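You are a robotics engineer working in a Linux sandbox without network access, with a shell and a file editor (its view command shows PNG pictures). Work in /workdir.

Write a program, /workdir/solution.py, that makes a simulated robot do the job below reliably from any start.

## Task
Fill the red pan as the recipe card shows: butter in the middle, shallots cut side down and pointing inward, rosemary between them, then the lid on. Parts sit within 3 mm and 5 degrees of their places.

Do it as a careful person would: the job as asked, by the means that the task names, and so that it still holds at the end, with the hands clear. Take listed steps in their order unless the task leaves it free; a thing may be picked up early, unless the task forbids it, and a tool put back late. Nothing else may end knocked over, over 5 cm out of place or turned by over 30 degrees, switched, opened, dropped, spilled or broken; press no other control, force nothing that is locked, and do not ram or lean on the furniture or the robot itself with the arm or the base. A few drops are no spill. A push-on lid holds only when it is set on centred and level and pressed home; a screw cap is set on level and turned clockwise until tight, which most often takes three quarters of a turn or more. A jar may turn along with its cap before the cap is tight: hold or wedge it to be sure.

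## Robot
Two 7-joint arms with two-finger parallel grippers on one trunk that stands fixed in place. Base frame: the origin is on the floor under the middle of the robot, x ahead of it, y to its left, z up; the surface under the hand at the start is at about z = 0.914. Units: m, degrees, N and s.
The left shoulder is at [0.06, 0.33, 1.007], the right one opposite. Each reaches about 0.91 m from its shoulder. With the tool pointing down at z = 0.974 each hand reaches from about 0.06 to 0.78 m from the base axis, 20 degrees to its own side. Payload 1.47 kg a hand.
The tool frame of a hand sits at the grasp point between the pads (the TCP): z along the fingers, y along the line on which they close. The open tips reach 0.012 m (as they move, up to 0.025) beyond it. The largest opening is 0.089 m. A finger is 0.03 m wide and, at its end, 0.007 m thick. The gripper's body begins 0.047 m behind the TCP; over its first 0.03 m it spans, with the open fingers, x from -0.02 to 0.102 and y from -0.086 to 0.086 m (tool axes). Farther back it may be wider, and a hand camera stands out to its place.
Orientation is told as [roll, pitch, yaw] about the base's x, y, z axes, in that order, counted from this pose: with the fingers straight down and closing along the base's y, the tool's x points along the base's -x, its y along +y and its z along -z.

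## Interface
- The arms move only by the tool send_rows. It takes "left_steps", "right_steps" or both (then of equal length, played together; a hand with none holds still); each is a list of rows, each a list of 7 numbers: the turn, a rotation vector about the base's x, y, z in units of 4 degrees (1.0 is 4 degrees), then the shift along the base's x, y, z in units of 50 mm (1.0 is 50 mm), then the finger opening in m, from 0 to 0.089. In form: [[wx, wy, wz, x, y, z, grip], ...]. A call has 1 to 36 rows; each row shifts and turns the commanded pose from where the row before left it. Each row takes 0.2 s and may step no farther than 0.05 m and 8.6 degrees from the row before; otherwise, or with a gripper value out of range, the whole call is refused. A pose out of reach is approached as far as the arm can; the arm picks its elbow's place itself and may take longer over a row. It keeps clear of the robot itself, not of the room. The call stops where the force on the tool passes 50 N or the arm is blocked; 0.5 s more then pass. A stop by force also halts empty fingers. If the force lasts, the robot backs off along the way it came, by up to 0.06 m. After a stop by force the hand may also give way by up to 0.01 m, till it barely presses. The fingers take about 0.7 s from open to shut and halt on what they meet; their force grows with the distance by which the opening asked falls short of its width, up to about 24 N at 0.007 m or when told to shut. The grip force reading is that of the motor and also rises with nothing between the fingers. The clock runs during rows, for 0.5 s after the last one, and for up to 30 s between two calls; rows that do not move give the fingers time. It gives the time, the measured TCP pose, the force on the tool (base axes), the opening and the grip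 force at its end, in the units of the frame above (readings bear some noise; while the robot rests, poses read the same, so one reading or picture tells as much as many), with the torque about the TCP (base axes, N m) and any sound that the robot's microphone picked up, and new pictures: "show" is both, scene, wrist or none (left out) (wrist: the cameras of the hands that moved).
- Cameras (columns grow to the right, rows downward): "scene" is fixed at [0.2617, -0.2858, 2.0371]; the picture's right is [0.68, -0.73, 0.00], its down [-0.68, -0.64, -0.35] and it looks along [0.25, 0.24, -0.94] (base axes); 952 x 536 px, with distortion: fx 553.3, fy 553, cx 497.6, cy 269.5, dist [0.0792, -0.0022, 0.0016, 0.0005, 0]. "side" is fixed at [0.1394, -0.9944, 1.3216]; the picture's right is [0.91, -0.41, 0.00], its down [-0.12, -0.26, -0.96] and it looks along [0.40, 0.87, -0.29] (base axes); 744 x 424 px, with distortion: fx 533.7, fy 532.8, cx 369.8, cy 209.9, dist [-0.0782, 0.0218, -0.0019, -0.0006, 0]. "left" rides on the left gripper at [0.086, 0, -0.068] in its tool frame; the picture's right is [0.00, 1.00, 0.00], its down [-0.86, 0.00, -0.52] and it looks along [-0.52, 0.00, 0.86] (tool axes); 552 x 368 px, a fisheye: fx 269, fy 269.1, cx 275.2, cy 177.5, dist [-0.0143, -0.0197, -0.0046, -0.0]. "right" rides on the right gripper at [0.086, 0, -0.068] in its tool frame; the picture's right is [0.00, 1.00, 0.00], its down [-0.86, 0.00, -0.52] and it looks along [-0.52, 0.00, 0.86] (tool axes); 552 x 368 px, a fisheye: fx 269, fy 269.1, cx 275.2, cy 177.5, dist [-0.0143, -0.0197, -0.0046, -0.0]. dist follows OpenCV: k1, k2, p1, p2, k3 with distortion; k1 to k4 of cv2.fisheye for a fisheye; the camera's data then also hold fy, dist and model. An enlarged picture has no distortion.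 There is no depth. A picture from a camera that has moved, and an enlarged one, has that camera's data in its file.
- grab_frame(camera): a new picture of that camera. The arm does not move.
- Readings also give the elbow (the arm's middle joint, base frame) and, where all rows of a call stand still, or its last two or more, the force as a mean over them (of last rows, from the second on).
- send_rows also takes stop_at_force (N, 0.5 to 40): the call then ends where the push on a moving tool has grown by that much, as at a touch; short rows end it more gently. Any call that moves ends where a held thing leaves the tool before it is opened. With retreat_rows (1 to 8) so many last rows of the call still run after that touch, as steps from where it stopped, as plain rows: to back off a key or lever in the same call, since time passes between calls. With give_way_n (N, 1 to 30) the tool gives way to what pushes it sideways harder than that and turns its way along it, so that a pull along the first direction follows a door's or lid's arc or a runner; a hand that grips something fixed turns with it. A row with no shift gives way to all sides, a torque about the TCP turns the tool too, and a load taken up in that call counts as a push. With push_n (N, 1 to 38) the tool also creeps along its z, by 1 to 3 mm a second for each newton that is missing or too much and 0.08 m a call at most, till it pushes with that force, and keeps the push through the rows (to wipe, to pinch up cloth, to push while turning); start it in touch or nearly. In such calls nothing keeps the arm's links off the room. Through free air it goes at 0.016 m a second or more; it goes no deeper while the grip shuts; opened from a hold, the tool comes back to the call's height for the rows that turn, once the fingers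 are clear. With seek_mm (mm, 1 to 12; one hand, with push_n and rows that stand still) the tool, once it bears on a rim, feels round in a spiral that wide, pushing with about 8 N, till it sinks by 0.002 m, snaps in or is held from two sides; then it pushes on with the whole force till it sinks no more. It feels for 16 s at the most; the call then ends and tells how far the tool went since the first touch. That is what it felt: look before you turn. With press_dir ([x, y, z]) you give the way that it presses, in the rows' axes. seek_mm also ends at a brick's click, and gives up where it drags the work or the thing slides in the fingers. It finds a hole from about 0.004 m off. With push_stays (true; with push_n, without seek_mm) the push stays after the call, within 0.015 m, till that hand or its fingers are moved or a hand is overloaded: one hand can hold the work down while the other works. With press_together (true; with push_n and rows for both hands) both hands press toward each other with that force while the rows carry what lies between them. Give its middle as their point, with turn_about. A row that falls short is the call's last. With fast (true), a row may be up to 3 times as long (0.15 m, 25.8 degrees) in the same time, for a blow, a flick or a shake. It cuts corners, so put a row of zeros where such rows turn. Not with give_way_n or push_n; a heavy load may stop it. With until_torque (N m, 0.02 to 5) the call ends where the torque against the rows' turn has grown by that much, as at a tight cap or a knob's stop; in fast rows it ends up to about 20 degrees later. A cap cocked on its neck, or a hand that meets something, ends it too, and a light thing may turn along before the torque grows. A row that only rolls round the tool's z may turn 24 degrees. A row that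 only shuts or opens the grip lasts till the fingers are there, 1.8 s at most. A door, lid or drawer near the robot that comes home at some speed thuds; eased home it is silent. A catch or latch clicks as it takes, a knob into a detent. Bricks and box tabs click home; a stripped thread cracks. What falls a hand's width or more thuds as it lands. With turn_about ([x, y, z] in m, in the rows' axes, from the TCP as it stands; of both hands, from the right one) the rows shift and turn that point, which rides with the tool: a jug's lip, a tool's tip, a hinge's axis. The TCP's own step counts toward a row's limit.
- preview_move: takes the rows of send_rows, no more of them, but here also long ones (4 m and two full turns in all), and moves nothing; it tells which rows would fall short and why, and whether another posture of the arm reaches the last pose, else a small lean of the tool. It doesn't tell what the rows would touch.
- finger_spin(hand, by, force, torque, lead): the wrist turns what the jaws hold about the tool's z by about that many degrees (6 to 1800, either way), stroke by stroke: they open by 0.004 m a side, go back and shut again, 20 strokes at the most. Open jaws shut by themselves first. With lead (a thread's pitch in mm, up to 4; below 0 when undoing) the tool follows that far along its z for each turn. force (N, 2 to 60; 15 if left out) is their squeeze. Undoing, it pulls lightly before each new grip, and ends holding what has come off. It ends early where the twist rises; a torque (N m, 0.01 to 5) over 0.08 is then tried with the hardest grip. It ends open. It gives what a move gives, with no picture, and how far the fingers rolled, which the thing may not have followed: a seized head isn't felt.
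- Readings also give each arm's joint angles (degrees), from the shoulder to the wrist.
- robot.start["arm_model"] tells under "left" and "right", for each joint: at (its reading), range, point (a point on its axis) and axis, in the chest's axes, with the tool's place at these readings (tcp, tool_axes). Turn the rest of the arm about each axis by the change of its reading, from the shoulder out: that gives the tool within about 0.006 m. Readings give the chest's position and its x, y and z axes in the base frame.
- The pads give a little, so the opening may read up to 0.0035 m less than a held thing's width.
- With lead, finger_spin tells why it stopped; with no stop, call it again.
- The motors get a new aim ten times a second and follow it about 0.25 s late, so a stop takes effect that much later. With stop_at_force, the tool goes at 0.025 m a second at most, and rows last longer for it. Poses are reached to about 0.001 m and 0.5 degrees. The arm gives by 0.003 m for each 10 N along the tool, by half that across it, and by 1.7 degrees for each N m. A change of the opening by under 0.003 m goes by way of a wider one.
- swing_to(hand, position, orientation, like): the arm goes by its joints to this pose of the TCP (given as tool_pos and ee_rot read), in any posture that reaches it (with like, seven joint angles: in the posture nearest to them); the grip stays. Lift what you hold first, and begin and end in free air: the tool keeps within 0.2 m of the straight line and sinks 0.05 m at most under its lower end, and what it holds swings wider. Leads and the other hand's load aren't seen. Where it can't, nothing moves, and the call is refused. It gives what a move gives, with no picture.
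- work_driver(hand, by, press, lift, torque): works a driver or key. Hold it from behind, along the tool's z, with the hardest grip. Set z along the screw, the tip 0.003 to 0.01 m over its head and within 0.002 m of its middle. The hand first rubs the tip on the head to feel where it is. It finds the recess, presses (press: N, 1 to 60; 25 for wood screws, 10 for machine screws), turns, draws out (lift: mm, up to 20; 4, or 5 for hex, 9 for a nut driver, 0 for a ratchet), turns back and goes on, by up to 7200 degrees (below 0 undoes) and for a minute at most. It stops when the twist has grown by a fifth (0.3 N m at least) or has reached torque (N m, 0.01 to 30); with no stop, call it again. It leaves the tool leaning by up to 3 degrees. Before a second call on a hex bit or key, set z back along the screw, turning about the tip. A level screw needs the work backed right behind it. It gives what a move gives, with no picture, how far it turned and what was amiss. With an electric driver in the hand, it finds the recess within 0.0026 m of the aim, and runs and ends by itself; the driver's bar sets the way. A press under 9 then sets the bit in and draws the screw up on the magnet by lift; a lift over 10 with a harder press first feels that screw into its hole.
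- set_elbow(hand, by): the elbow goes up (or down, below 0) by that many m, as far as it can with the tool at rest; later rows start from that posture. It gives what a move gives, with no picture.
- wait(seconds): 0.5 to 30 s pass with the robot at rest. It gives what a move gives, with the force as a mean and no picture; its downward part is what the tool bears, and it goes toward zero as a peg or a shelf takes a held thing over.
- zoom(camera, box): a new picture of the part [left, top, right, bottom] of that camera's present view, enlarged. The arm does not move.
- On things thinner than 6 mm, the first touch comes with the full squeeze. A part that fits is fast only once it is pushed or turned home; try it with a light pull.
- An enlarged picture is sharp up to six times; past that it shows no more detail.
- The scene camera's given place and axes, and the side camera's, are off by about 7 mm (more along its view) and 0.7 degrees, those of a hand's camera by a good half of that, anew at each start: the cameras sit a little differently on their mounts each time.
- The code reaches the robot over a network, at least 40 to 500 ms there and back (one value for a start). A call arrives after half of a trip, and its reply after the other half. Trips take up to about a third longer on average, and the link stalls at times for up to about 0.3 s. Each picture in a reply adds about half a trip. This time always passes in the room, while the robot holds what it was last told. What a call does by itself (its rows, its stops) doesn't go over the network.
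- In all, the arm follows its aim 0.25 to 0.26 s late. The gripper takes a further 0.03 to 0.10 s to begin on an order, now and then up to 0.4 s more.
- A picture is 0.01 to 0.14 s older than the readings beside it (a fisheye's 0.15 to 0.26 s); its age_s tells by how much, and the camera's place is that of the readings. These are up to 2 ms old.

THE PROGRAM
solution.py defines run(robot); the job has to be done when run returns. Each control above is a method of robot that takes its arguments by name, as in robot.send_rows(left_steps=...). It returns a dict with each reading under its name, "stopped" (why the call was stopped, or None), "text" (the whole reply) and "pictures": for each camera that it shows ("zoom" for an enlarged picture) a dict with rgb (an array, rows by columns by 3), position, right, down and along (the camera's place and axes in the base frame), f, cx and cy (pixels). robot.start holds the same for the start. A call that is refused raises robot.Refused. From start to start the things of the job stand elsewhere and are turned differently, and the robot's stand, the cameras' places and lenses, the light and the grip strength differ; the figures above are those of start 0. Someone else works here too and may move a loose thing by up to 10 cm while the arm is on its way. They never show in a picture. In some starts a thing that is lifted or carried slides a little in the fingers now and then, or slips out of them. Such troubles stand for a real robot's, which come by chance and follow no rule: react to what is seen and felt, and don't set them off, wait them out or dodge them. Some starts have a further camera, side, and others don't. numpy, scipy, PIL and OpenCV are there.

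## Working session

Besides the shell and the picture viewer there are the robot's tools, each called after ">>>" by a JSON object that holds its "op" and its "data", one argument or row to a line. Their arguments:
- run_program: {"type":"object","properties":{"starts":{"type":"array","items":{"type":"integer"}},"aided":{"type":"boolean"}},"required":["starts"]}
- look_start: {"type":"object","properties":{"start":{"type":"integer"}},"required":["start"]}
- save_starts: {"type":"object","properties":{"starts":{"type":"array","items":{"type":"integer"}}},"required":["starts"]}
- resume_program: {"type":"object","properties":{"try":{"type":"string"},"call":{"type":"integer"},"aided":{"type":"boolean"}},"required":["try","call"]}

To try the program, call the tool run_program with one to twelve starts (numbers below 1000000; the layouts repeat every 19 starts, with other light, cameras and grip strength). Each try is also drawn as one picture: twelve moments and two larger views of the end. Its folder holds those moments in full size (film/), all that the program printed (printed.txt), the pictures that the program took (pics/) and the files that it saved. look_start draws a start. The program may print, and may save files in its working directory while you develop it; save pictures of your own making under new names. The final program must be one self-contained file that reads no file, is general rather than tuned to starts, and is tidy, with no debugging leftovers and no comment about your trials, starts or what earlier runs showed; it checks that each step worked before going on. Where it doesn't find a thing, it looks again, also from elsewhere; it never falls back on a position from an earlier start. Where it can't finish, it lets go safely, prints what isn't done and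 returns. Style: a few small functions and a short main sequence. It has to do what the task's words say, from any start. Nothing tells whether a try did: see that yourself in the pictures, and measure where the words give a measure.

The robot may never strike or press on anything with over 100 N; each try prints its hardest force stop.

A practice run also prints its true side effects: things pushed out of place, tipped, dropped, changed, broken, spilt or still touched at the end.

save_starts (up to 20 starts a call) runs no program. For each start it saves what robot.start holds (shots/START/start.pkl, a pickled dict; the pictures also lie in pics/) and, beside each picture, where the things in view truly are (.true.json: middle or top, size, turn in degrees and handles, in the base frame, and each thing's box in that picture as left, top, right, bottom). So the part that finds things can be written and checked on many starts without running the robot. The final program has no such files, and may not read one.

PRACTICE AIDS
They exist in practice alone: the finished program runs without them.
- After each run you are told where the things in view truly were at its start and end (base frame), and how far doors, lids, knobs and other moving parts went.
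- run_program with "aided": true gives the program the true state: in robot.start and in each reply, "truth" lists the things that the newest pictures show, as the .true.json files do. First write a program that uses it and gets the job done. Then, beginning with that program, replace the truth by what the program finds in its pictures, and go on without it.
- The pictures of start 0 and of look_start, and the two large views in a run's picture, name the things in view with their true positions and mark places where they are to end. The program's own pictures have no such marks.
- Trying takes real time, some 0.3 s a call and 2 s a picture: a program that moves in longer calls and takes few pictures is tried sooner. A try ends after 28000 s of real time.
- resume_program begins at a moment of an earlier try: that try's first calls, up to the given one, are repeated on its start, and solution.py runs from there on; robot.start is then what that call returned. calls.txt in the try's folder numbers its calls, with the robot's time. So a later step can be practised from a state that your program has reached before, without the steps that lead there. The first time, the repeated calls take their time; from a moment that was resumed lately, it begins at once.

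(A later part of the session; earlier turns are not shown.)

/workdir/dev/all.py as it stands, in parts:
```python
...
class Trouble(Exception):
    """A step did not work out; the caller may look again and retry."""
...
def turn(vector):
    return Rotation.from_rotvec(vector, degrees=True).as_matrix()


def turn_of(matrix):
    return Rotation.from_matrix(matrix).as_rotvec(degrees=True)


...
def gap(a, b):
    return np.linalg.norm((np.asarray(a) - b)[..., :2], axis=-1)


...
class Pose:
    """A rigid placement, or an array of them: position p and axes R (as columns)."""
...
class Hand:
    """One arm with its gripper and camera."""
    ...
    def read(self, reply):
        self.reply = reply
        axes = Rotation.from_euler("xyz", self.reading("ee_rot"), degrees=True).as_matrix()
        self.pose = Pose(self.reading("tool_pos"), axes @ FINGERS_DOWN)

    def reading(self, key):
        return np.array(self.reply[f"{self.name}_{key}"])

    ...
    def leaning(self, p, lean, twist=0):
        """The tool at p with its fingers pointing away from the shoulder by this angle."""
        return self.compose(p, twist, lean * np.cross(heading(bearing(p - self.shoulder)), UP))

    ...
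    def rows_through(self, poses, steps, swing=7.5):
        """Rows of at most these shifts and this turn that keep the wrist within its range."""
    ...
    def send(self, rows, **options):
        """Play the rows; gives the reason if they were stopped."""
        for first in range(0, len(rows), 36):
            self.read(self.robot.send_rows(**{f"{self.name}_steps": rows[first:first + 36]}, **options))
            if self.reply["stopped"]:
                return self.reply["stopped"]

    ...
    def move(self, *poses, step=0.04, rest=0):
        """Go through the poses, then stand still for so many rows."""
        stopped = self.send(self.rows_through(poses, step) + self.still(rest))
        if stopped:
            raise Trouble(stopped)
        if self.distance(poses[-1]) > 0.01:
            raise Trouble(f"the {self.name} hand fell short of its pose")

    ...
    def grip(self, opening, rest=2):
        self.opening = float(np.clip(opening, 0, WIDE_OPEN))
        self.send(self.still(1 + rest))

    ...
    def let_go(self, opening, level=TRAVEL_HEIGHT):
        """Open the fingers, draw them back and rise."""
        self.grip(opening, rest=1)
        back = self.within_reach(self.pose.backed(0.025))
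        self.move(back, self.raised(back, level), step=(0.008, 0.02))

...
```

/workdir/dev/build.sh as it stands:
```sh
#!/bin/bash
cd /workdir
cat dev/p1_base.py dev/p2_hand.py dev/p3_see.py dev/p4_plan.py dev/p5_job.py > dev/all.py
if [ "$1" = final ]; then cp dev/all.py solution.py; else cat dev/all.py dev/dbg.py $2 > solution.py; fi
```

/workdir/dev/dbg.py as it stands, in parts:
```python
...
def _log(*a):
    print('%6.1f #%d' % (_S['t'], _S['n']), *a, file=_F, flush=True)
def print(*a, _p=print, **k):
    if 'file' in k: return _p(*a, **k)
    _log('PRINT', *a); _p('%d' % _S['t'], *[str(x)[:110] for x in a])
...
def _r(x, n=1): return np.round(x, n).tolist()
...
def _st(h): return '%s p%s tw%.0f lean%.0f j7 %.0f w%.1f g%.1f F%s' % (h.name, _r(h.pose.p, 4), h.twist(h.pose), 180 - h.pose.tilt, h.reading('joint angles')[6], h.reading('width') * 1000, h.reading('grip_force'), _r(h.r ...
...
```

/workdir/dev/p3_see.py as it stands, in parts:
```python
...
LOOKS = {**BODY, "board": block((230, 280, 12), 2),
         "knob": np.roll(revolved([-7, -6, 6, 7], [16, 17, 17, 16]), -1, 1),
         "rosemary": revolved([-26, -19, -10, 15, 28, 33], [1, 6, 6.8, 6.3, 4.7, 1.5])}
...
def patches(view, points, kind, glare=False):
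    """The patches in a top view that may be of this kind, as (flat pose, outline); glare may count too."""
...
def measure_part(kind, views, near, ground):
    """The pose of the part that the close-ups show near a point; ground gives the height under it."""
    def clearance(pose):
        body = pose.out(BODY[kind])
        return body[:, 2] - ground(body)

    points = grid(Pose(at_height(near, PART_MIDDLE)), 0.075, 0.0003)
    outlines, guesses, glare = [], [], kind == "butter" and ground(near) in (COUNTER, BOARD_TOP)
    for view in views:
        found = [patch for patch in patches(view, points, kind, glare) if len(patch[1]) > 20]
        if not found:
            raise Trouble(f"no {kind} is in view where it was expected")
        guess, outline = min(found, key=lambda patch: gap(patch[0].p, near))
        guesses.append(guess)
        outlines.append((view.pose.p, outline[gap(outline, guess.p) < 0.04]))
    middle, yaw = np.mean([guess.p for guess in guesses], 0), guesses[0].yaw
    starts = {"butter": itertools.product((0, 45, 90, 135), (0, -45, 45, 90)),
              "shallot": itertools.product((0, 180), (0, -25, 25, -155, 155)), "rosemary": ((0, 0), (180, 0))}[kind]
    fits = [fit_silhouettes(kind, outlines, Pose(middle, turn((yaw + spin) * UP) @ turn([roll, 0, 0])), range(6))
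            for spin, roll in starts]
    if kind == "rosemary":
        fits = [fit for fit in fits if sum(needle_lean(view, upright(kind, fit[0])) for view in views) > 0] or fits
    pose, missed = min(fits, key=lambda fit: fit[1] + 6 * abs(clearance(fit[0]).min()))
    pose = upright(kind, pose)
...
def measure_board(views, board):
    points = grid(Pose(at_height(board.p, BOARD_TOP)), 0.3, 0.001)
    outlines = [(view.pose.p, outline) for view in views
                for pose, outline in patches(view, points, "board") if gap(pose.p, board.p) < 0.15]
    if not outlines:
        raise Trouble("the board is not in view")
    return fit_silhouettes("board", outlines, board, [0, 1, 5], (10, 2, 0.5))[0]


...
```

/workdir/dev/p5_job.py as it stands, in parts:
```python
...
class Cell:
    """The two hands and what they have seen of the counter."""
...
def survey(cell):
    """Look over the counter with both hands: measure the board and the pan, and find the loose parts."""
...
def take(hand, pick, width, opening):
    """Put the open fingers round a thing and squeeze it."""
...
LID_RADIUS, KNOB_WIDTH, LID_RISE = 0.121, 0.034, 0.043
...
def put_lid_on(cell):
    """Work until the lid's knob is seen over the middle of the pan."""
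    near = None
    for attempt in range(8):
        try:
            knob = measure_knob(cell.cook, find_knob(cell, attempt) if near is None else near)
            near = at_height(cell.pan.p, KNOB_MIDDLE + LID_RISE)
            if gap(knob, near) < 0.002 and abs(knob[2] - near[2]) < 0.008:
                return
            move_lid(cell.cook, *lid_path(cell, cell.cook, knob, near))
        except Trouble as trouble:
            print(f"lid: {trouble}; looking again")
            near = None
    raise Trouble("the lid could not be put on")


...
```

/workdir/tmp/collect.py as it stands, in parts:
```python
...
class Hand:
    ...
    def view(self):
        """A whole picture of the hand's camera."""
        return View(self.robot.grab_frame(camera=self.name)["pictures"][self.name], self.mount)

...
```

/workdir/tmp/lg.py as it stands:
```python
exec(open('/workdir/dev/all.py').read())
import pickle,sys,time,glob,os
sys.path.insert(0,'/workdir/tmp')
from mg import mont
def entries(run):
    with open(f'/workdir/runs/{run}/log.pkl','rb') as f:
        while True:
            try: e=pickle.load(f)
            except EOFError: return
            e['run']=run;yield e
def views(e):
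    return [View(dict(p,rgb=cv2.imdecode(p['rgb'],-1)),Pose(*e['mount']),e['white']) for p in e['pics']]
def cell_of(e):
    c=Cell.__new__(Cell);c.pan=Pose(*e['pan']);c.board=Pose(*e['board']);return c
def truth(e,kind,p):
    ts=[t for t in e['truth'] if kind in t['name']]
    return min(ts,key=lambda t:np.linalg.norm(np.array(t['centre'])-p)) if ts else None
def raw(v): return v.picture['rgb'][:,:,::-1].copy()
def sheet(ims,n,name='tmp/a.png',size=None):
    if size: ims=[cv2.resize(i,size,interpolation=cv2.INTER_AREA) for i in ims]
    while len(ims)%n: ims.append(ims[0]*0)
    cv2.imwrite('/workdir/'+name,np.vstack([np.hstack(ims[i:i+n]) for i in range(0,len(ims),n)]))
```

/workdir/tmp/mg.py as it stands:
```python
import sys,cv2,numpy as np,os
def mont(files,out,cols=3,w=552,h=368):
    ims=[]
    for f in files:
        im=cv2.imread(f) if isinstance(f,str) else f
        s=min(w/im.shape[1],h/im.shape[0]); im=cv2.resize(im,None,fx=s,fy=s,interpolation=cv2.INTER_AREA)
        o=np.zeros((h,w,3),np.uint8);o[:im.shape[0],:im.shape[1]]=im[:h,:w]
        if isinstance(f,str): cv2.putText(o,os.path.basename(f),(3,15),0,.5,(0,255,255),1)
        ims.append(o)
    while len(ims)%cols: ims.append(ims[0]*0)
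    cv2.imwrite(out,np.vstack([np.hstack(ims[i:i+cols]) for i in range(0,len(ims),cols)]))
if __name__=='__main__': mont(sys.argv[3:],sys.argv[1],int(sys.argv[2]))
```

```bash
cd /workdir; grep -h EXC runs/01*/log.txt | head; grep -A12 "LID" runs/011_start39/log.txt | grep -v spot_knob | cut -c1-200 | head -12; python - <<'EOF'
p='dev/p3_see.py';s=open(p).read()
s=s.replace("[16, 17, 17, 16]","[16.5, 17.5, 17.5, 16.5]")
s=s.replace("""        found = [patch for patch in patches(view, points, kind, glare) if len(patch[1]) > 20]
        if not found:
            raise Trouble(f"no {kind} is in view where it was expected")
        guess, outline = min(found, key=lambda patch: gap(patch[0].p, near))
        guesses.append(guess)
        outlines.append((view.pose.p, outline[gap(outline, guess.p) < 0.04]))
""","""        found = [(guess, edge[gap(edge, guess.p) < 0.04]) for guess, edge in patches(view, points, kind, glare)]
        found = [patch for patch in found if len(patch[1]) > 20]
        if not found:
            raise Trouble(f"no {kind} is in view where it was expected")
        guess, outline = min(found, key=lambda patch: gap(patch[0].p, near))
        guesses.append(guess)
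        outlines.append((view.pose.p, outline))
""")
s=s.replace("""for pose, outline in patches(view, points, "board") if gap(pose.p, board.p) < 0.15]""","""for pose, outline in patches(view, points, "board") if gap(pose.p, board.p) < 0.15 and len(outline)]""")
open(p,'w').write(s)
p='dev/p5_job.py';s=open(p).read()
s=s.replace("if gap(knob, near) < 0.002 and","if gap(knob, near) < min(0.0013 + 0.0002 * attempt, 0.0024) and")
s=s.replace("for attempt in range(8):","for attempt in range(10):")
open(p,'w').write(s)
EOF
cat > tmp/exp.py <<'EOF'

import os
def _run(robot):
    cell = Cell(robot); survey(cell)
    real = move_lid
    seed = int(abs(robot.start['left_tool_pos'][0]) * 1e4 + abs(robot.start['right_tool_pos'][1]) * 1e4)
    share = np.random.default_rng(seed).uniform(0.05, 0.9)
    def dropping(hand, pick, lifted, free, high, over, seat):
        globals()['move_lid'] = real
        take(hand, pick, KNOB_WIDTH, KNOB_WIDTH + 0.02); hand.grip(KNOB_WIDTH - 0.015)
        mid = Pose(high.p + share * (over.p - high.p), turn(share * turn_of(over.R @ high.R.T)) @ high.R)
        hand.move(lifted, free, high, mid, step=(0.002, 0.005, 0.012, 0.015))
        print('drop at', share, gap(mid.p, cell.pan.p))
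        hand.let_go(KNOB_WIDTH + 0.02, seat.p[2] + 0.06)
        raise Trouble('dropped')
    globals()['move_lid'] = dropping
    try: put_lid_on(cell); print('Done')
    except Trouble as t: print('FAIL', t)
EOF
bash dev/build.sh x tmp/exp.py
```

```text
1358.4 #642 LID [[0.392, -0.59, 0.972], [0.392, -0.59, 0.976], [0.398, -0.599, 0.976], [0.398, -0.599, 1.034], [0.46, -0.275, 1.034], [0.46, -0.275, 1.015]] lean 0
1376.6 #653   took right p[0.392, -0.5906, 0.9719] tw-0 lean0 j7 6 w35.7 g27.2 F[1.3, 0.2, -0.4] d[0.5, -0.6, 0.3] r[0.1, -0.1, -0.4]
1381.2 #655   stopped send_rows stopped in row 13 (right hand): the held thing left the tool; the commanded pose is now the measured one
1384.6 #657 PRINT lid: stopped in row 13 (right hand): the held thing left the tool; the commanded pose is now the measured one; looking again
1408.1 #667   rim [-0.3, -0.1]
1428.1 #673 knob [0.3969, -0.5978, 0.9585] {'name': 'glass pan lid', 'centre': [0.397, -0.598, 0.94], 'size': [0.242, 0.242, 0.052], 'yaw': -90.0, 'tilt': 0, 'foot_top_z': [0.914, 0.966]}
1428.1 #673 LID [[0.397, -0.598, 0.971], [0.397, -0.598, 0.975], [0.397, -0.598, 0.975], [0.397, -0.598, 1.034], [0.46, -0.275, 1.034], [0.46, -0.275, 1.015]] lean 0
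1445.8 #683   took right p[0.3969, -0.5979, 0.9708] tw-0 lean0 j7 1 w35.8 g26.9 F[0.2, -0.1, 0.8] d[-0.0, -0.1, -0.6] r[-0.1, -0.0, -0.0]
1454.5 #685   over right p[0.4607, -0.2743, 1.0344] tw-0 lean0 j7 -4 w35.8 g27.1 F[0.7, -0.8, -5.1]
1462.9 #690   stopped send_rows stopped in row 10 (right hand): the force on the tool changed by as much as was asked; the commanded pose now lies on the row's line, as far along as 
1462.9 #690   down right p[0.4604, -0.2759, 1.0141] tw0 lean0 j7 -3 w35.8 g27.0 F[0.1, 0.8, -3.2] d[0.6, -0.4, -0.8] r[-0.1, -0.0, 0.0]
1471.5 #698 knob [0.4612, -0.2757, 1.0031] {'name': 'glass pan lid', 'centre': [0.46, -0.276, 0.983], 'size': [0.242, 0.242, 0.052], 'yaw': -44.0, 'tilt': 0, 'foot_top_z': [0.957, 1.009]}
```

>>> {"op": "run_program", "data": {
  "starts": [0,1,2,3,7,9,14,17],
  "aided": true
}}

```text
start 0: the program ran to its end; ended at 501 s after 158 calls; force stops 0; side effects: pan shallot0 on the floor; pan shallot1 on the floor; picture: runs/017_start0/film.png
truly, at the start (base frame, m): red enamel pan middle [0.518, -0.184, 0.939], turned -125.0 degrees; butter pat middle [0.585, 0.133, 0.934], turned 139.0 degrees; shallot half middle [0.616, 0.308, 0.929], turned 90.0 degrees; shallot half middle [0.418, 0.319, 0.923], turned -56.0 degrees; shallot half middle [0.378, 0.255, 0.931], turned 175.0 degrees; shallot half middle [0.369, 0.113, 0.929], turned -110.0 degrees; shallot half middle [0.71, 0.264, 0.923], turned -166.0 degrees; rosemary sprig middle [0.499, 0.23, 0.934], turned -88.0 degrees; rosemary sprig middle [0.712, 0.11, 0.922], turned 85.0 degrees; glass pan lid middle [0.521, -0.381, 0.94], turned -62.0 degrees; bamboo board middle [0.531, 0.173, 0.92], turned -94.0 degrees
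truly, at the end (base frame, m): red enamel pan middle [0.51, 0.006, 0.939], turned -123.0 degrees; butter pat middle [0.557, 0.262, 0.934], turned 146.0 degrees; shallot half middle [0.615, 0.329, 0.008], turned -86.0 degrees; shallot half middle [0.239, 0.194, 0.009], turned -73.0 degrees; shallot half middle [0.338, 0.311, 0.923], turned -72.0 degrees; shallot half middle [0.346, 0.167, 0.929], turned -17.0 degrees; shallot half middle [0.71, 0.264, 0.923], turned -166.0 degrees; rosemary sprig middle [0.459, 0.346, 0.934], turned -79.0 degrees; rosemary sprig middle [0.712, 0.11, 0.922], turned 85.0 degrees; glass pan lid middle [0.561, -0.167, 0.961], turned -46.0 degrees; bamboo board middle [0.498, 0.295, 0.92], turned -85.0 degrees; recipe card middle [0.811, -0.359, 1.047], turned -89.0 degrees
174 drop at 0.8855700314024374 0.031061074526576856
177 lid: dropped; looking again
198 lid: the lid is not in view; looking again
236 lid: the lid is not in view; looking again
272 lid: the lid is not in view; looking again
308 lid: the lid is not in view; looking again
345 lid: the lid is not in view; looking again
381 lid: the lid is not in view; looking again
421 lid: the lid is not in view; looking again
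459 lid: the lid is not in view; looking again
500 lid: the lid is not in view; looking again
500 FAIL the lid could not be put on
500 cpu 176

start 1: the program ran to its end; ended at 508 s after 160 calls; force stops 0; side effects: none; picture: runs/017_start1/film.png
truly, at the start (base frame, m): red enamel pan middle [0.418, -0.334, 0.939], turned -125.0 degrees; butter pat middle [0.379, 0.057, 0.934], turned 104.0 degrees; shallot half middle [0.466, 0.022, 0.935], turned 53.0 degrees; shallot half middle [0.481, 0.18, 0.93], turned 42.0 degrees; shallot half middle [0.627, 0.173, 0.93], turned -48.0 degrees; shallot half middle [0.322, 0.152, 0.923], turned 83.0 degrees; shallot half middle [0.385, 0.139, 0.935], turned -137.0 degrees; rosemary sprig middle [0.648, 0.028, 0.925], turned 16.0 degrees; rosemary sprig middle [0.32, 0.004, 0.922], turned -100.0 degrees; glass pan lid middle [0.391, -0.59, 0.94], turned -91.0 degrees; bamboo board middle [0.475, 0.051, 0.92], turned -92.0 degrees
truly, at the end (base frame, m): red enamel pan middle [0.418, -0.335, 0.939], turned -125.0 degrees; butter pat middle [0.379, 0.057, 0.934], turned 104.0 degrees; shallot half middle [0.466, 0.022, 0.935], turned 53.0 degrees; shallot half middle [0.481, 0.18, 0.93], turned 42.0 degrees; shallot half middle [0.627, 0.173, 0.93], turned -48.0 degrees; shallot half middle [0.322, 0.152, 0.923], turned 83.0 degrees; shallot half middle [0.385, 0.139, 0.935], turned -137.0 degrees; rosemary sprig middle [0.648, 0.028, 0.925], turned 16.0 degrees; rosemary sprig middle [0.32, 0.004, 0.922], turned -100.0 degrees; glass pan lid middle [0.41, -0.55, 0.962], turned -85.0 degrees; recipe card middle [0.708, -0.503, 1.047], turned -88.0 degrees
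171 drop at 0.15819766922781747 0.27631459343721193
174 lid: dropped; looking again
196 lid: the lid is not in view; looking again
234 lid: the lid is not in view; looking again
271 lid: the lid is not in view; looking again
309 lid: the lid is not in view; looking again
345 lid: the lid is not in view; looking again
383 lid: the lid is not in view; looking again
425 lid: the lid is not in view; looking again
465 lid: the lid is not in view; looking again
507 lid: the lid is not in view; looking again
507 FAIL the lid could not be put on
507 cpu 185

start 2: the program ran to its end; ended at 566 s after 160 calls; force stops 0; side effects: none; picture: runs/017_start2/film.png
truly, at the start (base frame, m): red enamel pan middle [0.568, -0.235, 0.939], turned -125.0 degrees; butter pat middle [0.534, 0.047, 0.934], turned 77.0 degrees; shallot half middle [0.726, 0.197, 0.934], turned 150.0 degrees; shallot half middle [0.601, 0.264, 0.923], turned 85.0 degrees; shallot half middle [0.682, 0.07, 0.935], turned -132.0 degrees; shallot half middle [0.418, 0.082, 0.929], turned -132.0 degrees; shallot half middle [0.603, 0.075, 0.935], turned 56.0 degrees; rosemary sprig middle [0.42, 0.207, 0.928], turned 37.0 degrees; rosemary sprig middle [0.493, 0.25, 0.922], turned 29.0 degrees; glass pan lid middle [0.582, -0.422, 0.94], turned -82.0 degrees; bamboo board middle [0.58, 0.11, 0.92], turned -90.0 degrees
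truly, at the end (base frame, m): red enamel pan middle [0.568, -0.235, 0.939], turned -125.0 degrees; butter pat middle [0.534, 0.047, 0.934], turned 77.0 degrees; shallot half middle [0.726, 0.197, 0.934], turned 150.0 degrees; shallot half middle [0.601, 0.264, 0.923], turned 85.0 degrees; shallot half middle [0.682, 0.07, 0.935], turned -132.0 degrees; shallot half middle [0.418, 0.082, 0.929], turned -132.0 degrees; shallot half middle [0.603, 0.075, 0.935], turned 56.0 degrees; rosemary sprig middle [0.42, 0.207, 0.928], turned 37.0 degrees; rosemary sprig middle [0.493, 0.25, 0.922], turned 29.0 degrees; glass pan lid middle [0.609, -0.369, 0.971], turned -76.0 degrees; recipe card middle [0.849, -0.425, 1.047], turned -90.0 degrees
197 drop at 0.2991054289329358 0.1825616602100794
201 lid: dropped; looking again
226 lid: the lid is not in view; looking again
266 lid: the lid is not in view; looking again
307 lid: the lid is not in view; looking again
347 lid: the lid is not in view; looking again
389 lid: the lid is not in view; looking again
433 lid: the lid is not in view; looking again
475 lid: the lid is not in view; looking again
518 lid: the lid is not in view; looking again
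565 lid: the lid is not in view; looking again
565 FAIL the lid could not be put on
565 cpu 178

start 3: the program ran to its end; ended at 500 s after 157 calls; force stops 0; side effects: none; picture: runs/017_start3/film.png
truly, at the start (base frame, m): red enamel pan middle [0.509, -0.297, 0.939], turned -124.0 degrees; butter pat middle [0.541, 0.039, 0.934], turned 37.0 degrees; shallot half middle [0.727, 0.15, 0.935], turned -31.0 degrees; shallot half middle [0.763, 0.048, 0.93], turned -154.0 degrees; shallot half middle [0.592, 0.184, 0.935], turned 153.0 degrees; shallot half middle [0.68, 0.222, 0.931], turned -138.0 degrees; shallot half middle [0.631, 0.051, 0.935], turned -122.0 degrees; rosemary sprig middle [0.655, -0.001, 0.934], turned 3.0 degrees; rosemary sprig middle [0.386, 0.196, 0.922], turned 8.0 degrees; glass pan lid middle [0.526, -0.539, 0.94], turned -82.0 degrees; bamboo board middle [0.602, 0.086, 0.92], turned -86.0 degrees
truly, at the end (base frame, m): red enamel pan middle [0.509, -0.297, 0.939], turned -124.0 degrees; butter pat middle [0.541, 0.039, 0.934], turned 37.0 degrees; shallot half middle [0.727, 0.15, 0.935], turned -31.0 degrees; shallot half middle [0.763, 0.048, 0.93], turned -154.0 degrees; shallot half middle [0.592, 0.184, 0.935], turned 153.0 degrees; shallot half middle [0.68, 0.222, 0.931], turned -138.0 degrees; shallot half middle [0.631, 0.051, 0.935], turned -122.0 degrees; rosemary sprig middle [0.655, -0.001, 0.934], turned 3.0 degrees; rosemary sprig middle [0.386, 0.196, 0.922], turned 8.0 degrees; glass pan lid middle [0.564, -0.423, 0.971], turned -64.0 degrees; recipe card middle [0.808, -0.468, 1.047], turned -89.0 degrees
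170 drop at 0.5173216108275573 0.1462808711637324
173 lid: dropped; looking again
194 lid: the lid is not in view; looking again
230 lid: the lid is not in view; looking again
266 lid: the lid is not in view; looking again
303 lid: the lid is not in view; looking again
339 lid: the lid is not in view; looking again
377 lid: the lid is not in view; looking again
419 lid: the lid is not in view; looking again
458 lid: the lid is not in view; looking again
499 lid: the lid is not in view; looking again
499 FAIL the lid could not be put on
499 cpu 185

start 7: the program ran to its end; ended at 562 s after 160 calls; force stops 0; side effects: none; picture: runs/017_start7/film.png
truly, at the start (base frame, m): red enamel pan middle [0.745, -0.234, 0.939], turned -79.0 degrees; butter pat middle [0.527, 0.156, 0.934], turned -112.0 degrees; shallot half middle [0.46, 0.195, 0.935], turned 139.0 degrees; shallot half middle [0.583, 0.123, 0.935], turned 41.0 degrees; shallot half middle [0.516, 0.275, 0.923], turned -68.0 degrees; shallot half middle [0.304, 0.058, 0.923], turned -116.0 degrees; shallot half middle [0.664, 0.151, 0.923], turned 33.0 degrees; rosemary sprig middle [0.422, 0.159, 0.932], turned 159.0 degrees; rosemary sprig middle [0.415, -0.068, 0.922], turned 135.0 degrees; glass pan lid middle [0.892, -0.405, 0.94], turned -32.0 degrees; bamboo board middle [0.502, 0.067, 0.92], turned -43.0 degrees
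truly, at the end (base frame, m): red enamel pan middle [0.745, -0.234, 0.939], turned -79.0 degrees; butter pat middle [0.527, 0.156, 0.934], turned -112.0 degrees; shallot half middle [0.46, 0.195, 0.935], turned 139.0 degrees; shallot half middle [0.583, 0.123, 0.935], turned 41.0 degrees; shallot half middle [0.516, 0.275, 0.923], turned -68.0 degrees; shallot half middle [0.304, 0.058, 0.923], turned -116.0 degrees; shallot half middle [0.664, 0.151, 0.923], turned 33.0 degrees; rosemary sprig middle [0.422, 0.159, 0.932], turned 159.0 degrees; rosemary sprig middle [0.415, -0.068, 0.922], turned 135.0 degrees; glass pan lid middle [0.898, -0.374, 0.961], turned -29.0 degrees
194 drop at 0.12111889012180556 0.2596434366280552
198 lid: dropped; looking again
222 lid: the lid is not in view; looking again
262 lid: the lid is not in view; looking again
302 lid: the lid is not in view; looking again
342 lid: the lid is not in view; looking again
384 lid: the lid is not in view; looking again
428 lid: the lid is not in view; looking again
471 lid: the lid is not in view; looking again
514 lid: the lid is not in view; looking again
561 lid: the lid is not in view; looking again
561 FAIL the lid could not be put on
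561 cpu 188

start 9: the program ran to its end; ended at 309 s after 125 calls; force stops 0; side effects: none; picture: runs/017_start9/film.png
truly, at the start (base frame, m): red enamel pan middle [0.518, -0.234, 0.939], turned -125.0 degrees; butter pat middle [0.428, 0.242, 0.928], turned -78.0 degrees; shallot half middle [0.639, 0.144, 0.935], turned 93.0 degrees; shallot half middle [0.518, 0.262, 0.923], turned -18.0 degrees; shallot half middle [0.399, 0.123, 0.935], turned -15.0 degrees; shallot half middle [0.58, 0.051, 0.935], turned 100.0 degrees; shallot half middle [0.497, 0.174, 0.935], turned -30.0 degrees; rosemary sprig middle [0.619, 0.243, 0.929], turned -98.0 degrees; rosemary sprig middle [0.654, 0.047, 0.934], turned 143.0 degrees; glass pan lid middle [0.477, -0.458, 0.94], turned -89.0 degrees; bamboo board middle [0.53, 0.11, 0.92], turned -90.0 degrees
truly, at the end (base frame, m): red enamel pan middle [0.518, -0.234, 0.939], turned -125.0 degrees; butter pat middle [0.428, 0.242, 0.928], turned -78.0 degrees; shallot half middle [0.639, 0.144, 0.935], turned 93.0 degrees; shallot half middle [0.518, 0.262, 0.923], turned -18.0 degrees; shallot half middle [0.399, 0.123, 0.935], turned -15.0 degrees; shallot half middle [0.58, 0.051, 0.935], turned 100.0 degrees; shallot half middle [0.497, 0.174, 0.935], turned -30.0 degrees; rosemary sprig middle [0.619, 0.243, 0.929], turned -98.0 degrees; rosemary sprig middle [0.654, 0.047, 0.934], turned 143.0 degrees; glass pan lid middle [0.56, -0.175, 0.983], turned -55.0 degrees; bamboo board middle [0.53, 0.11, 0.92], turned -90.0 degrees; recipe card middle [0.799, -0.425, 1.047], turned -90.0 degrees
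180 drop at 0.6065690824000413 0.1260866365412713
183 lid: dropped; looking again
308 Done
308 cpu 78

start 14: the program ran to its end; ended at 313 s after 133 calls; force stops 0; side effects: none; picture: runs/017_start14/film.png
truly, at the start (base frame, m): red enamel pan middle [0.464, -0.242, 0.939], turned -123.0 degrees; butter pat middle [0.325, 0.22, 0.932], turned 52.0 degrees; shallot half middle [0.628, 0.279, 0.923], turned 89.0 degrees; shallot half middle [0.545, 0.287, 0.928], turned 122.0 degrees; shallot half middle [0.564, 0.203, 0.935], turned 13.0 degrees; shallot half middle [0.439, 0.111, 0.935], turned 32.0 degrees; shallot half middle [0.317, 0.083, 0.93], turned -149.0 degrees; rosemary sprig middle [0.404, 0.283, 0.922], turned -32.0 degrees; rosemary sprig middle [0.587, 0.13, 0.934], turned 171.0 degrees; glass pan lid middle [0.505, -0.49, 0.94], turned -93.0 degrees; bamboo board middle [0.476, 0.143, 0.92], turned -87.0 degrees
truly, at the end (base frame, m): red enamel pan middle [0.464, -0.242, 0.939], turned -123.0 degrees; butter pat middle [0.325, 0.22, 0.932], turned 52.0 degrees; shallot half middle [0.628, 0.279, 0.923], turned 89.0 degrees; shallot half middle [0.545, 0.287, 0.928], turned 122.0 degrees; shallot half middle [0.564, 0.203, 0.935], turned 13.0 degrees; shallot half middle [0.439, 0.111, 0.935], turned 32.0 degrees; shallot half middle [0.317, 0.083, 0.93], turned -149.0 degrees; rosemary sprig middle [0.404, 0.283, 0.922], turned -32.0 degrees; rosemary sprig middle [0.587, 0.13, 0.934], turned 171.0 degrees; glass pan lid middle [0.504, -0.18, 0.983], turned -58.0 degrees; bamboo board middle [0.476, 0.143, 0.92], turned -87.0 degrees; recipe card middle [0.749, -0.425, 1.047], turned -90.0 degrees
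168 drop at 0.10785161693604566 0.27565623919939797
171 lid: dropped; looking again
234 lid: the fingers shut on nothing; looking again
312 Done
312 cpu 90

start 17: the program ran to its end; ended at 250 s after 102 calls; force stops 0; side effects: none; picture: runs/017_start17/film.png
truly, at the start (base frame, m): red enamel pan middle [0.618, -0.234, 0.939], turned -125.0 degrees; butter pat middle [0.732, 0.166, 0.934], turned 43.0 degrees; shallot half middle [0.804, 0.123, 0.923], turned -61.0 degrees; shallot half middle [0.524, 0.061, 0.935], turned 70.0 degrees; shallot half middle [0.664, 0.163, 0.935], turned -98.0 degrees; shallot half middle [0.68, 0.26, 0.923], turned -85.0 degrees; shallot half middle [0.569, 0.254, 0.923], turned 50.0 degrees; rosemary sprig middle [0.597, 0.088, 0.934], turned -79.0 degrees; rosemary sprig middle [0.509, 0.195, 0.934], turned 80.0 degrees; glass pan lid middle [0.618, -0.47, 0.94], turned -75.0 degrees; bamboo board middle [0.63, 0.11, 0.92], turned -90.0 degrees
truly, at the end (base frame, m): red enamel pan middle [0.618, -0.234, 0.939], turned -125.0 degrees; butter pat middle [0.732, 0.166, 0.934], turned 43.0 degrees; shallot half middle [0.804, 0.123, 0.923], turned -61.0 degrees; shallot half middle [0.524, 0.061, 0.935], turned 70.0 degrees; shallot half middle [0.664, 0.163, 0.935], turned -98.0 degrees; shallot half middle [0.68, 0.26, 0.923], turned -85.0 degrees; shallot half middle [0.569, 0.254, 0.923], turned 50.0 degrees; rosemary sprig middle [0.597, 0.088, 0.934], turned -79.0 degrees; rosemary sprig middle [0.509, 0.195, 0.934], turned 80.0 degrees; glass pan lid middle [0.66, -0.175, 0.983], turned -47.0 degrees; bamboo board middle [0.63, 0.11, 0.92], turned -90.0 degrees; recipe card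 middle [0.899, -0.425, 1.047], turned -90.0 degrees
173 drop at 0.8640228141587986 0.040851657454109215
175 lid: dropped; looking again
249 Done
249 cpu 79
```

```bash
cd /workdir; grep -v "    [a-z]* \[" runs/017_start0/log.txt | cut -c1-250 | head -16; python - <<'EOF'
exec(open('/workdir/tmp/lg.py').read())
ims=[]
for s in (0,1,2,3,7):
    es=[e for e in entries(f'017_start{s}') if e['tag']=='sweep']
    e=es[3];print(s,[t for t in e['truth'] if 'lid' in t['name']])
    ims+=[raw(v) for v in views(e)[1:4]]
sheet(ims,3,size=(414,276))
EOF
```

```text
  13.5 #8 overview [0.556, -0.135, 0.954] [0.522, 0.168, 0.92] right
  75.5 #30   rim [-1.4, 0.8]
  75.5 #30 survey pan [0.5606, -0.1252, 0.919] -125.1 ([0.9, -0.5, 0.0], -125.0) board err [0.5, 0.4, 0.0] yaw 0.4 tilt 0/0 cpu 52
 130.9 #41   rim [0.1, 0.1]
 130.9 #41   spot_knob [0.5216, -0.3782, 0.959] 0.27000001072883606 0.001
 130.9 #41   spot_knob [0.5216, -0.3772, 0.959] 0.1899999976158142 0.001
 151.6 #47   spot_knob [0.5216, -0.3817, 0.959] 0.5199999809265137 0.0005
 151.6 #47   spot_knob [0.5216, -0.3812, 0.959] 0.5 0.0005
 151.6 #47 knob [0.5214, -0.3814, 0.9582] {'name': 'glass pan lid', 'centre': [0.521, -0.381, 0.94], 'size': [0.242, 0.242, 0.052], 'yaw': -62.0, 'tilt': 0, 'foot_top_z': [0.914, 0.966]}
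 151.6 #47 LID [[0.521, -0.381, 0.971], [0.521, -0.381, 0.975], [0.542, -0.396, 0.975], [0.542, -0.396, 1.034], [0.561, -0.125, 1.034], [0.561, -0.125, 1.015]] lean 0
 166.3 #56   took right p[0.5215, -0.3815, 0.9712] tw0 lean0 j7 -0 w35.5 g20.9 F[0.6, -1.3, 0.8] d[0.1, -0.1, 0.1] r[-0.1, 0.1, 0.4]
 174.2 #58   SOUND heard: thud, thud
 174.2 #58 PRINT drop at 0.8855700314024374 0.031061074526576856
 177.6 #60 PRINT lid: dropped; looking again
 198.6 #70   spot_knob [0.1886, -0.3622, 0.959] 0.10999999940395355 0.001
 198.6 #70   spot_knob [0.4376, -0.0532, 1.002] 0.11999999731779099 0.001
0 [{'name': 'glass pan lid', 'centre': [0.561, -0.167, 0.961], 'size': [0.242, 0.242, 0.052], 'yaw': -46.0, 'tilt': 11, 'foot_top_z': [0.902, 1.019]}]
1 [{'name': 'glass pan lid', 'centre': [0.41, -0.55, 0.962], 'size': [0.242, 0.242, 0.052], 'yaw': -85.0, 'tilt': 12, 'foot_top_z': [0.902, 1.021]}]
2 [{'name': 'glass pan lid', 'centre': [0.609, -0.369, 0.971], 'size': [0.242, 0.242, 0.052], 'yaw': -76.0, 'tilt': 17, 'foot_top_z': [0.909, 1.033]}]
3 [{'name': 'glass pan lid', 'centre': [0.564, -0.423, 0.971], 'size': [0.242, 0.242, 0.052], 'yaw': -64.0, 'tilt': 17, 'foot_top_z': [0.904, 1.039]}]
7 [{'name': 'glass pan lid', 'centre': [0.898, -0.374, 0.961], 'size': [0.242, 0.242, 0.052], 'yaw': -29.0, 'tilt': 11, 'foot_top_z': [0.902, 1.019]}]
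```

View /workdir/tmp/a.png

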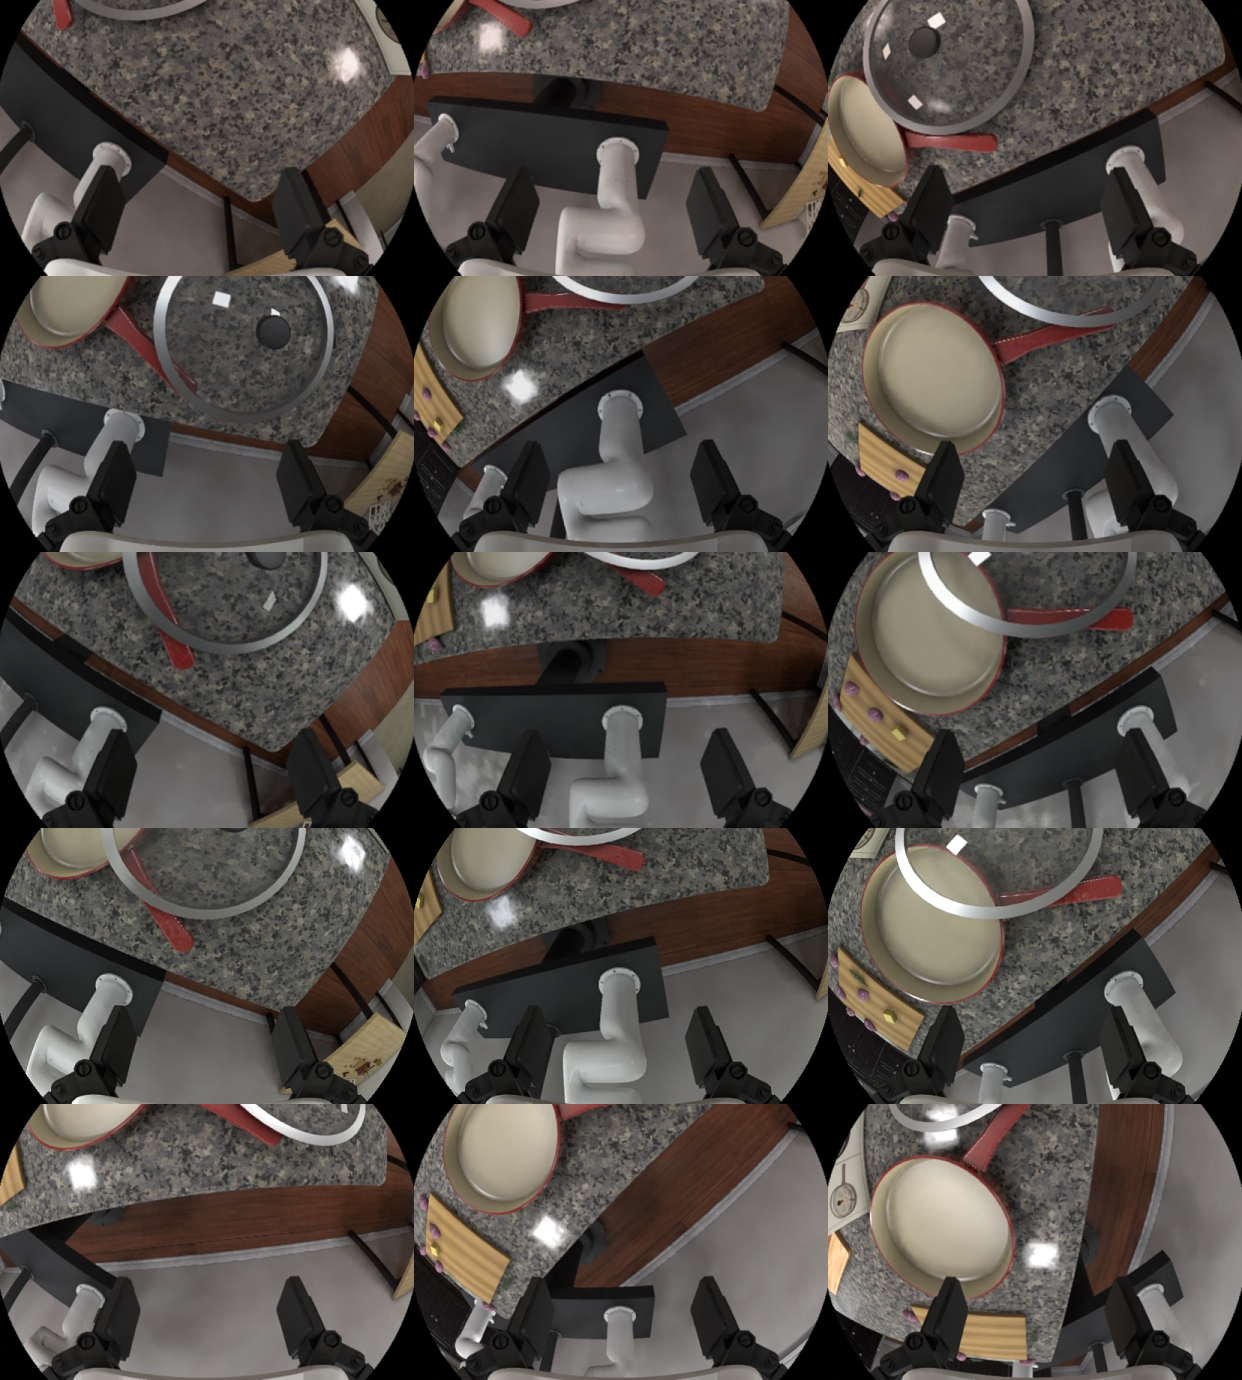

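```bash
cd /workdir; ls runs/017_start0/film; sed -n 56,62p runs/017_start0/calls.txt | cut -c1-300; python - <<'EOF'
exec(open('/workdir/tmp/lg.py').read())
for e in entries('017_start0'):
    print(e['tag'],e['t'],[(t['name'][:5],t['centre'],t['tilt']) for t in e['truth'] if 'lid' in t['name'] or 'enamel' in t['name']])
    if e['t']>240: break
fs=sorted(glob.glob('runs/017_start0/film/*'))
sheet([cv2.imread(f) for f in fs[3:9]],3,size=(420,280))
EOF
```

```text
00_0s.png
01_14s.png
02_40s.png
03_68s.png
04_120s.png
05_157s.png
06_176s.png
07_218s.png
08_273s.png
09_328s.png
10_404s.png
11_501s.png
56 166.3 s send_rows
57 167.6 s send_rows
58 174.2 s send_rows
59 175.9 s send_rows
60 177.6 s send_rows
61 182.8 s send_rows
62 183.0 s grab_frame
sweep 39.6 [('red e', [0.518, -0.184, 0.939], 0), ('glass', [0.521, -0.381, 0.94], 0)]
sweep 75.5 [('red e', [0.518, -0.184, 0.939], 0), ('glass', [0.521, -0.381, 0.94], 0)]
sweep 130.9 [('red e', [0.518, -0.184, 0.939], 0), ('glass', [0.521, -0.381, 0.94], 0)]
look 151.6 [('red e', [0.518, -0.184, 0.939], 0), ('glass', [0.521, -0.381, 0.94], 0)]
sweep 198.6 [('red e', [0.51, 0.006, 0.939], 0), ('glass', [0.561, -0.167, 0.961], 11)]
sweep 236.5 [('red e', [0.51, 0.006, 0.939], 0), ('glass', [0.561, -0.167, 0.961], 11)]
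sweep 272.9 [('red e', [0.51, 0.006, 0.939], 0), ('glass', [0.561, -0.167, 0.961], 11)]
```

View /workdir/tmp/a.png

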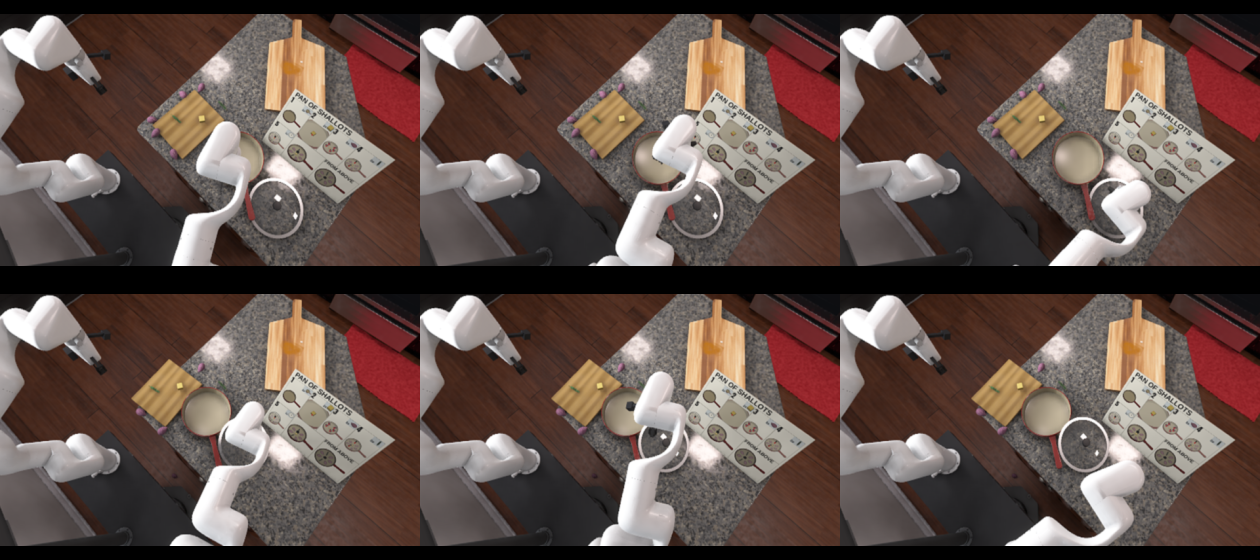

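```bash
cd /workdir; cat > tmp/exp.py <<'EOF'

def _run(robot):
    st = robot.start
    st.setdefault('arm_model', {'right': {'point': [0, [0.06, -0.33, 0]]}})
    hand = Hand(robot, 'right'); hand.opening = KNOB_WIDTH - 0.015
    R = hand.pose.R
    pts = [[0.5215, -0.3815, 0.975], [0.542, -0.396, 0.975], [0.542, -0.396, 1.034], [0.559, -0.156, 1.034]]
    path = [hand.leaning(np.array(p), 0) for p in pts]
    rows = hand.rows_through(path, (0.002, 0.005, 0.012, 0.015))
    _log(len(rows))
    for i in range(0, len(rows), 3):
        s = hand.send(rows[i:i + 3])
        robot.grab_frame(camera='scene')
        _log(i, _st(hand), _r(hand.reading('wrist_torque'), 2), s, [(t['name'][:5], t['centre'], t['tilt'], t['foot_top_z']) for t in _S['truth'] if 'lid' in t['name'] or 'enamel' in t['name']])
EOF
bash dev/build.sh x tmp/exp.py
```

```text
(no output)
```

>>> {"op": "resume_program", "data": {
  "try": "017_start0",
  "call": 57,
  "aided": true
}}

```text
start 0: the program ran to its end; ended at 182 s after 20 calls; force stops 0; side effects: pan lid is still touched; picture: runs/018_start0/film.png
truly, at the start (base frame, m): red enamel pan middle [0.518, -0.184, 0.939], turned -125.0 degrees; butter pat middle [0.585, 0.133, 0.934], turned 139.0 degrees; shallot half middle [0.616, 0.308, 0.929], turned 90.0 degrees; shallot half middle [0.418, 0.319, 0.923], turned -56.0 degrees; shallot half middle [0.378, 0.255, 0.931], turned 175.0 degrees; shallot half middle [0.369, 0.113, 0.929], turned -110.0 degrees; shallot half middle [0.71, 0.264, 0.923], turned -166.0 degrees; rosemary sprig middle [0.499, 0.23, 0.934], turned -88.0 degrees; rosemary sprig middle [0.712, 0.11, 0.922], turned 85.0 degrees; glass pan lid middle [0.521, -0.381, 0.94],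 turned -62.0 degrees; bamboo board middle [0.531, 0.173, 0.92], turned -94.0 degrees
truly, at the end (base frame, m): red enamel pan middle [0.518, -0.184, 0.939], turned -125.0 degrees; butter pat middle [0.585, 0.133, 0.934], turned 139.0 degrees; shallot half middle [0.616, 0.308, 0.929], turned 90.0 degrees; shallot half middle [0.418, 0.319, 0.923], turned -56.0 degrees; shallot half middle [0.378, 0.255, 0.931], turned 175.0 degrees; shallot half middle [0.369, 0.113, 0.929], turned -110.0 degrees; shallot half middle [0.71, 0.264, 0.923], turned -166.0 degrees; rosemary sprig middle [0.499, 0.23, 0.934], turned -88.0 degrees; rosemary sprig middle [0.712, 0.11, 0.922], turned 85.0 degrees; glass pan lid middle [0.553, -0.158, 0.99], turned -38.0 degrees; recipe card middle [0.811, -0.359, 1.047], turned -89.0 degrees; bamboo board middle [0.531, 0.173, 0.92], turned -94.0 degrees
181 cpu 1
```

```bash
cd /workdir; cut -c1-260 runs/018_start0/log.txt; grep -h -A3 "LID" runs/01[1567]_*/log.txt | grep "took\|over" | awk '{print $3,$(NF-7),$(NF-6),$(NF-5),$(NF-4),$(NF-3),$(NF-2),$(NF-1),$NF}' | grep over | head -40
```

```text
   0.0 #0 30
 167.9 #2 0 right p[0.524, -0.3839, 0.9725] tw0 lean0 j7 0 w35.4 g20.9 F[-0.6, 1.1, -4.1] [0.0, 0.02, -0.01] None [('red e', [0.518, -0.184, 0.939], 0, [0.914, 0.964]), ('glass', [0.524, -0.384, 0.941], 0, [0.914, 0.969])]
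 169.4 #4 3 right p[0.534, -0.3915, 0.9743] tw-0 lean0 j7 -0 w35.4 g20.5 F[0.0, -0.2, -4.9] [0.04, -0.02, 0.01] None [('red e', [0.518, -0.184, 0.939], 0, [0.914, 0.964]), ('glass', [0.534, -0.391, 0.943], 1, [0.915, 0.971])]
 171.5 #6 6 right p[0.5403, -0.3961, 0.9861] tw-0 lean0 j7 -0 w35.4 g23.7 F[0.0, -0.1, -3.8] [-0.03, 0.02, 0.01] None [('red e', [0.518, -0.184, 0.939], 0, [0.914, 0.964]), ('glass', [0.537, -0.395, 0.948], 0, [0.921, 0.974])]
 172.9 #8 9 right p[0.5409, -0.3967, 1.0225] tw-0 lean1 j7 -0 w35.4 g23.6 F[-0.4, -0.2, -4.5] [-0.01, -0.03, 0.01] None [('red e', [0.518, -0.184, 0.939], 0, [0.914, 0.964]), ('glass', [0.538, -0.396, 0.984], 0, [0.958, 1.01])]
 174.4 #10 12 right p[0.5424, -0.3678, 1.0331] tw-0 lean0 j7 0 w35.4 g25.0 F[0.6, 0.9, -4.6] [-0.01, -0.04, -0.01] None [('red e', [0.518, -0.184, 0.939], 0, [0.914, 0.964]), ('glass', [0.539, -0.368, 0.995], 0, [0.968, 1.022])]
 175.9 #12 15 right p[0.5466, -0.3249, 1.0342] tw-0 lean0 j7 0 w35.4 g24.2 F[-0.2, -0.2, -4.2] [0.01, 0.01, 0.02] None [('red e', [0.518, -0.184, 0.939], 0, [0.914, 0.964]), ('glass', [0.543, -0.325, 0.996], 0, [0.969, 1.023])]
 177.4 #14 18 right p[0.5474, -0.2823, 1.0348] tw-0 lean0 j7 0 w35.4 g24.2 F[0.0, -0.2, -4.1] [0.01, -0.05, 0.01] None [('red e', [0.518, -0.184, 0.939], 0, [0.914, 0.964]), ('glass', [0.544, -0.283, 0.997], 0, [0.97, 1.023])]
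 178.8 #16 21 right p[0.5518, -0.2412, 1.034] tw-0 lean0 j7 -0 w35.4 g23.4 F[-0.7, -0.8, -4.1] [0.05, -0.02, -0.03] None [('red e', [0.518, -0.184, 0.939], 0, [0.914, 0.964]), ('glass', [0.548, -0.242, 0.995], 0, [0.968, 1.022])]
 180.3 #18 24 right p[0.5548, -0.198, 1.0343] tw-0 lean0 j7 0 w34.4 g24.2 F[-0.4, -0.9, -0.5] [-0.19, 0.07, -0.03] None [('red e', [0.518, -0.184, 0.939], 0, [0.914, 0.964]), ('glass', [0.551, -0.199, 0.99], 0, [0.964, 1.016])]
 181.8 #20 27 right p[0.5572, -0.1567, 1.0343] tw0 lean0 j7 0 w34.4 g24.1 F[-0.6, -0.6, -0.1] [-0.09, 0.04, 0.01] None [('red e', [0.518, -0.184, 0.939], 0, [0.914, 0.964]), ('glass', [0.553, -0.158, 0.99], 0, [0.964, 1.017])]
 181.8 #20 PRINT cpu 1 
over lean0 j7 -3 w35.4 g27.2 F[0.2, -0.2, -4.1]
over lean0 j7 -4 w35.8 g27.1 F[0.7, -0.8, -5.1]
over lean0 j7 6 w35.6 g27.6 F[0.9, 0.4, -4.2]
over lean0 j7 1 w35.3 g24.0 F[-0.6, -0.4, -4.0]
over lean0 j7 0 w35.8 g27.2 F[-0.1, -0.5, -4.2]
over lean0 j7 6 w35.5 g27.6 F[0.4, -0.1, -3.4]
over lean0 j7 -0 w35.6 g27.2 F[-0.1, 0.2, -3.2]
over lean45 j7 2 w34.9 g25.6 F[-0.2, -0.7, -4.5]
over lean0 j7 4 w35.5 g27.0 F[0.5, -0.2, -3.9]
over lean0 j7 2 w35.6 g27.2 F[0.4, -0.6, -3.8]
over lean0 j7 1 w35.8 g25.4 F[-0.4, 0.5, -4.1]
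over lean0 j7 4 w35.8 g28.2 F[-0.2, -0.8, -4.0]
over lean0 j7 -3 w35.8 g27.1 F[0.0, 0.6, -4.7]
over lean0 j7 1 w35.4 g27.4 F[1.0, -0.2, -4.0]
over lean0 j7 -4 w35.0 g27.5 F[-0.3, -0.5, -4.4]
over lean0 j7 -4 w35.6 g27.1 F[-0.2, 0.1, -4.2]
over lean0 j7 1 w35.7 g19.9 F[0.2, -0.9, -4.1]
over lean0 j7 0 w35.6 g27.5 F[-0.3, 0.0, -4.4]
over lean0 j7 -1 w36.1 g27.2 F[0.6, 0.0, -4.5]
over lean45 j7 3 w35.4 g19.8 F[-0.4, -0.4, -3.6]
over lean0 j7 0 w35.8 g27.1 F[0.0, -0.3, -4.2]
over lean0 j7 -0 w35.5 g27.2 F[-1.1, -0.6, -3.5]
over lean0 j7 -0 w35.6 g27.8 F[-0.4, 0.1, -4.8]
over lean0 j7 14 w35.8 g27.7 F[-0.1, -1.2, -4.3]
over lean0 j7 -2 w35.1 g27.9 F[-0.2, 0.4, -4.7]
over lean0 j7 -0 w35.3 g26.7 F[-0.5, 0.8, -4.0]
over lean0 j7 2 w35.6 g27.3 F[0.5, 0.0, -4.3]
over lean0 j7 1 w35.5 g21.3 F[-0.1, -0.3, -3.7]
over lean0 j7 1 w35.6 g19.4 F[-0.4, -0.4, -3.7]
```

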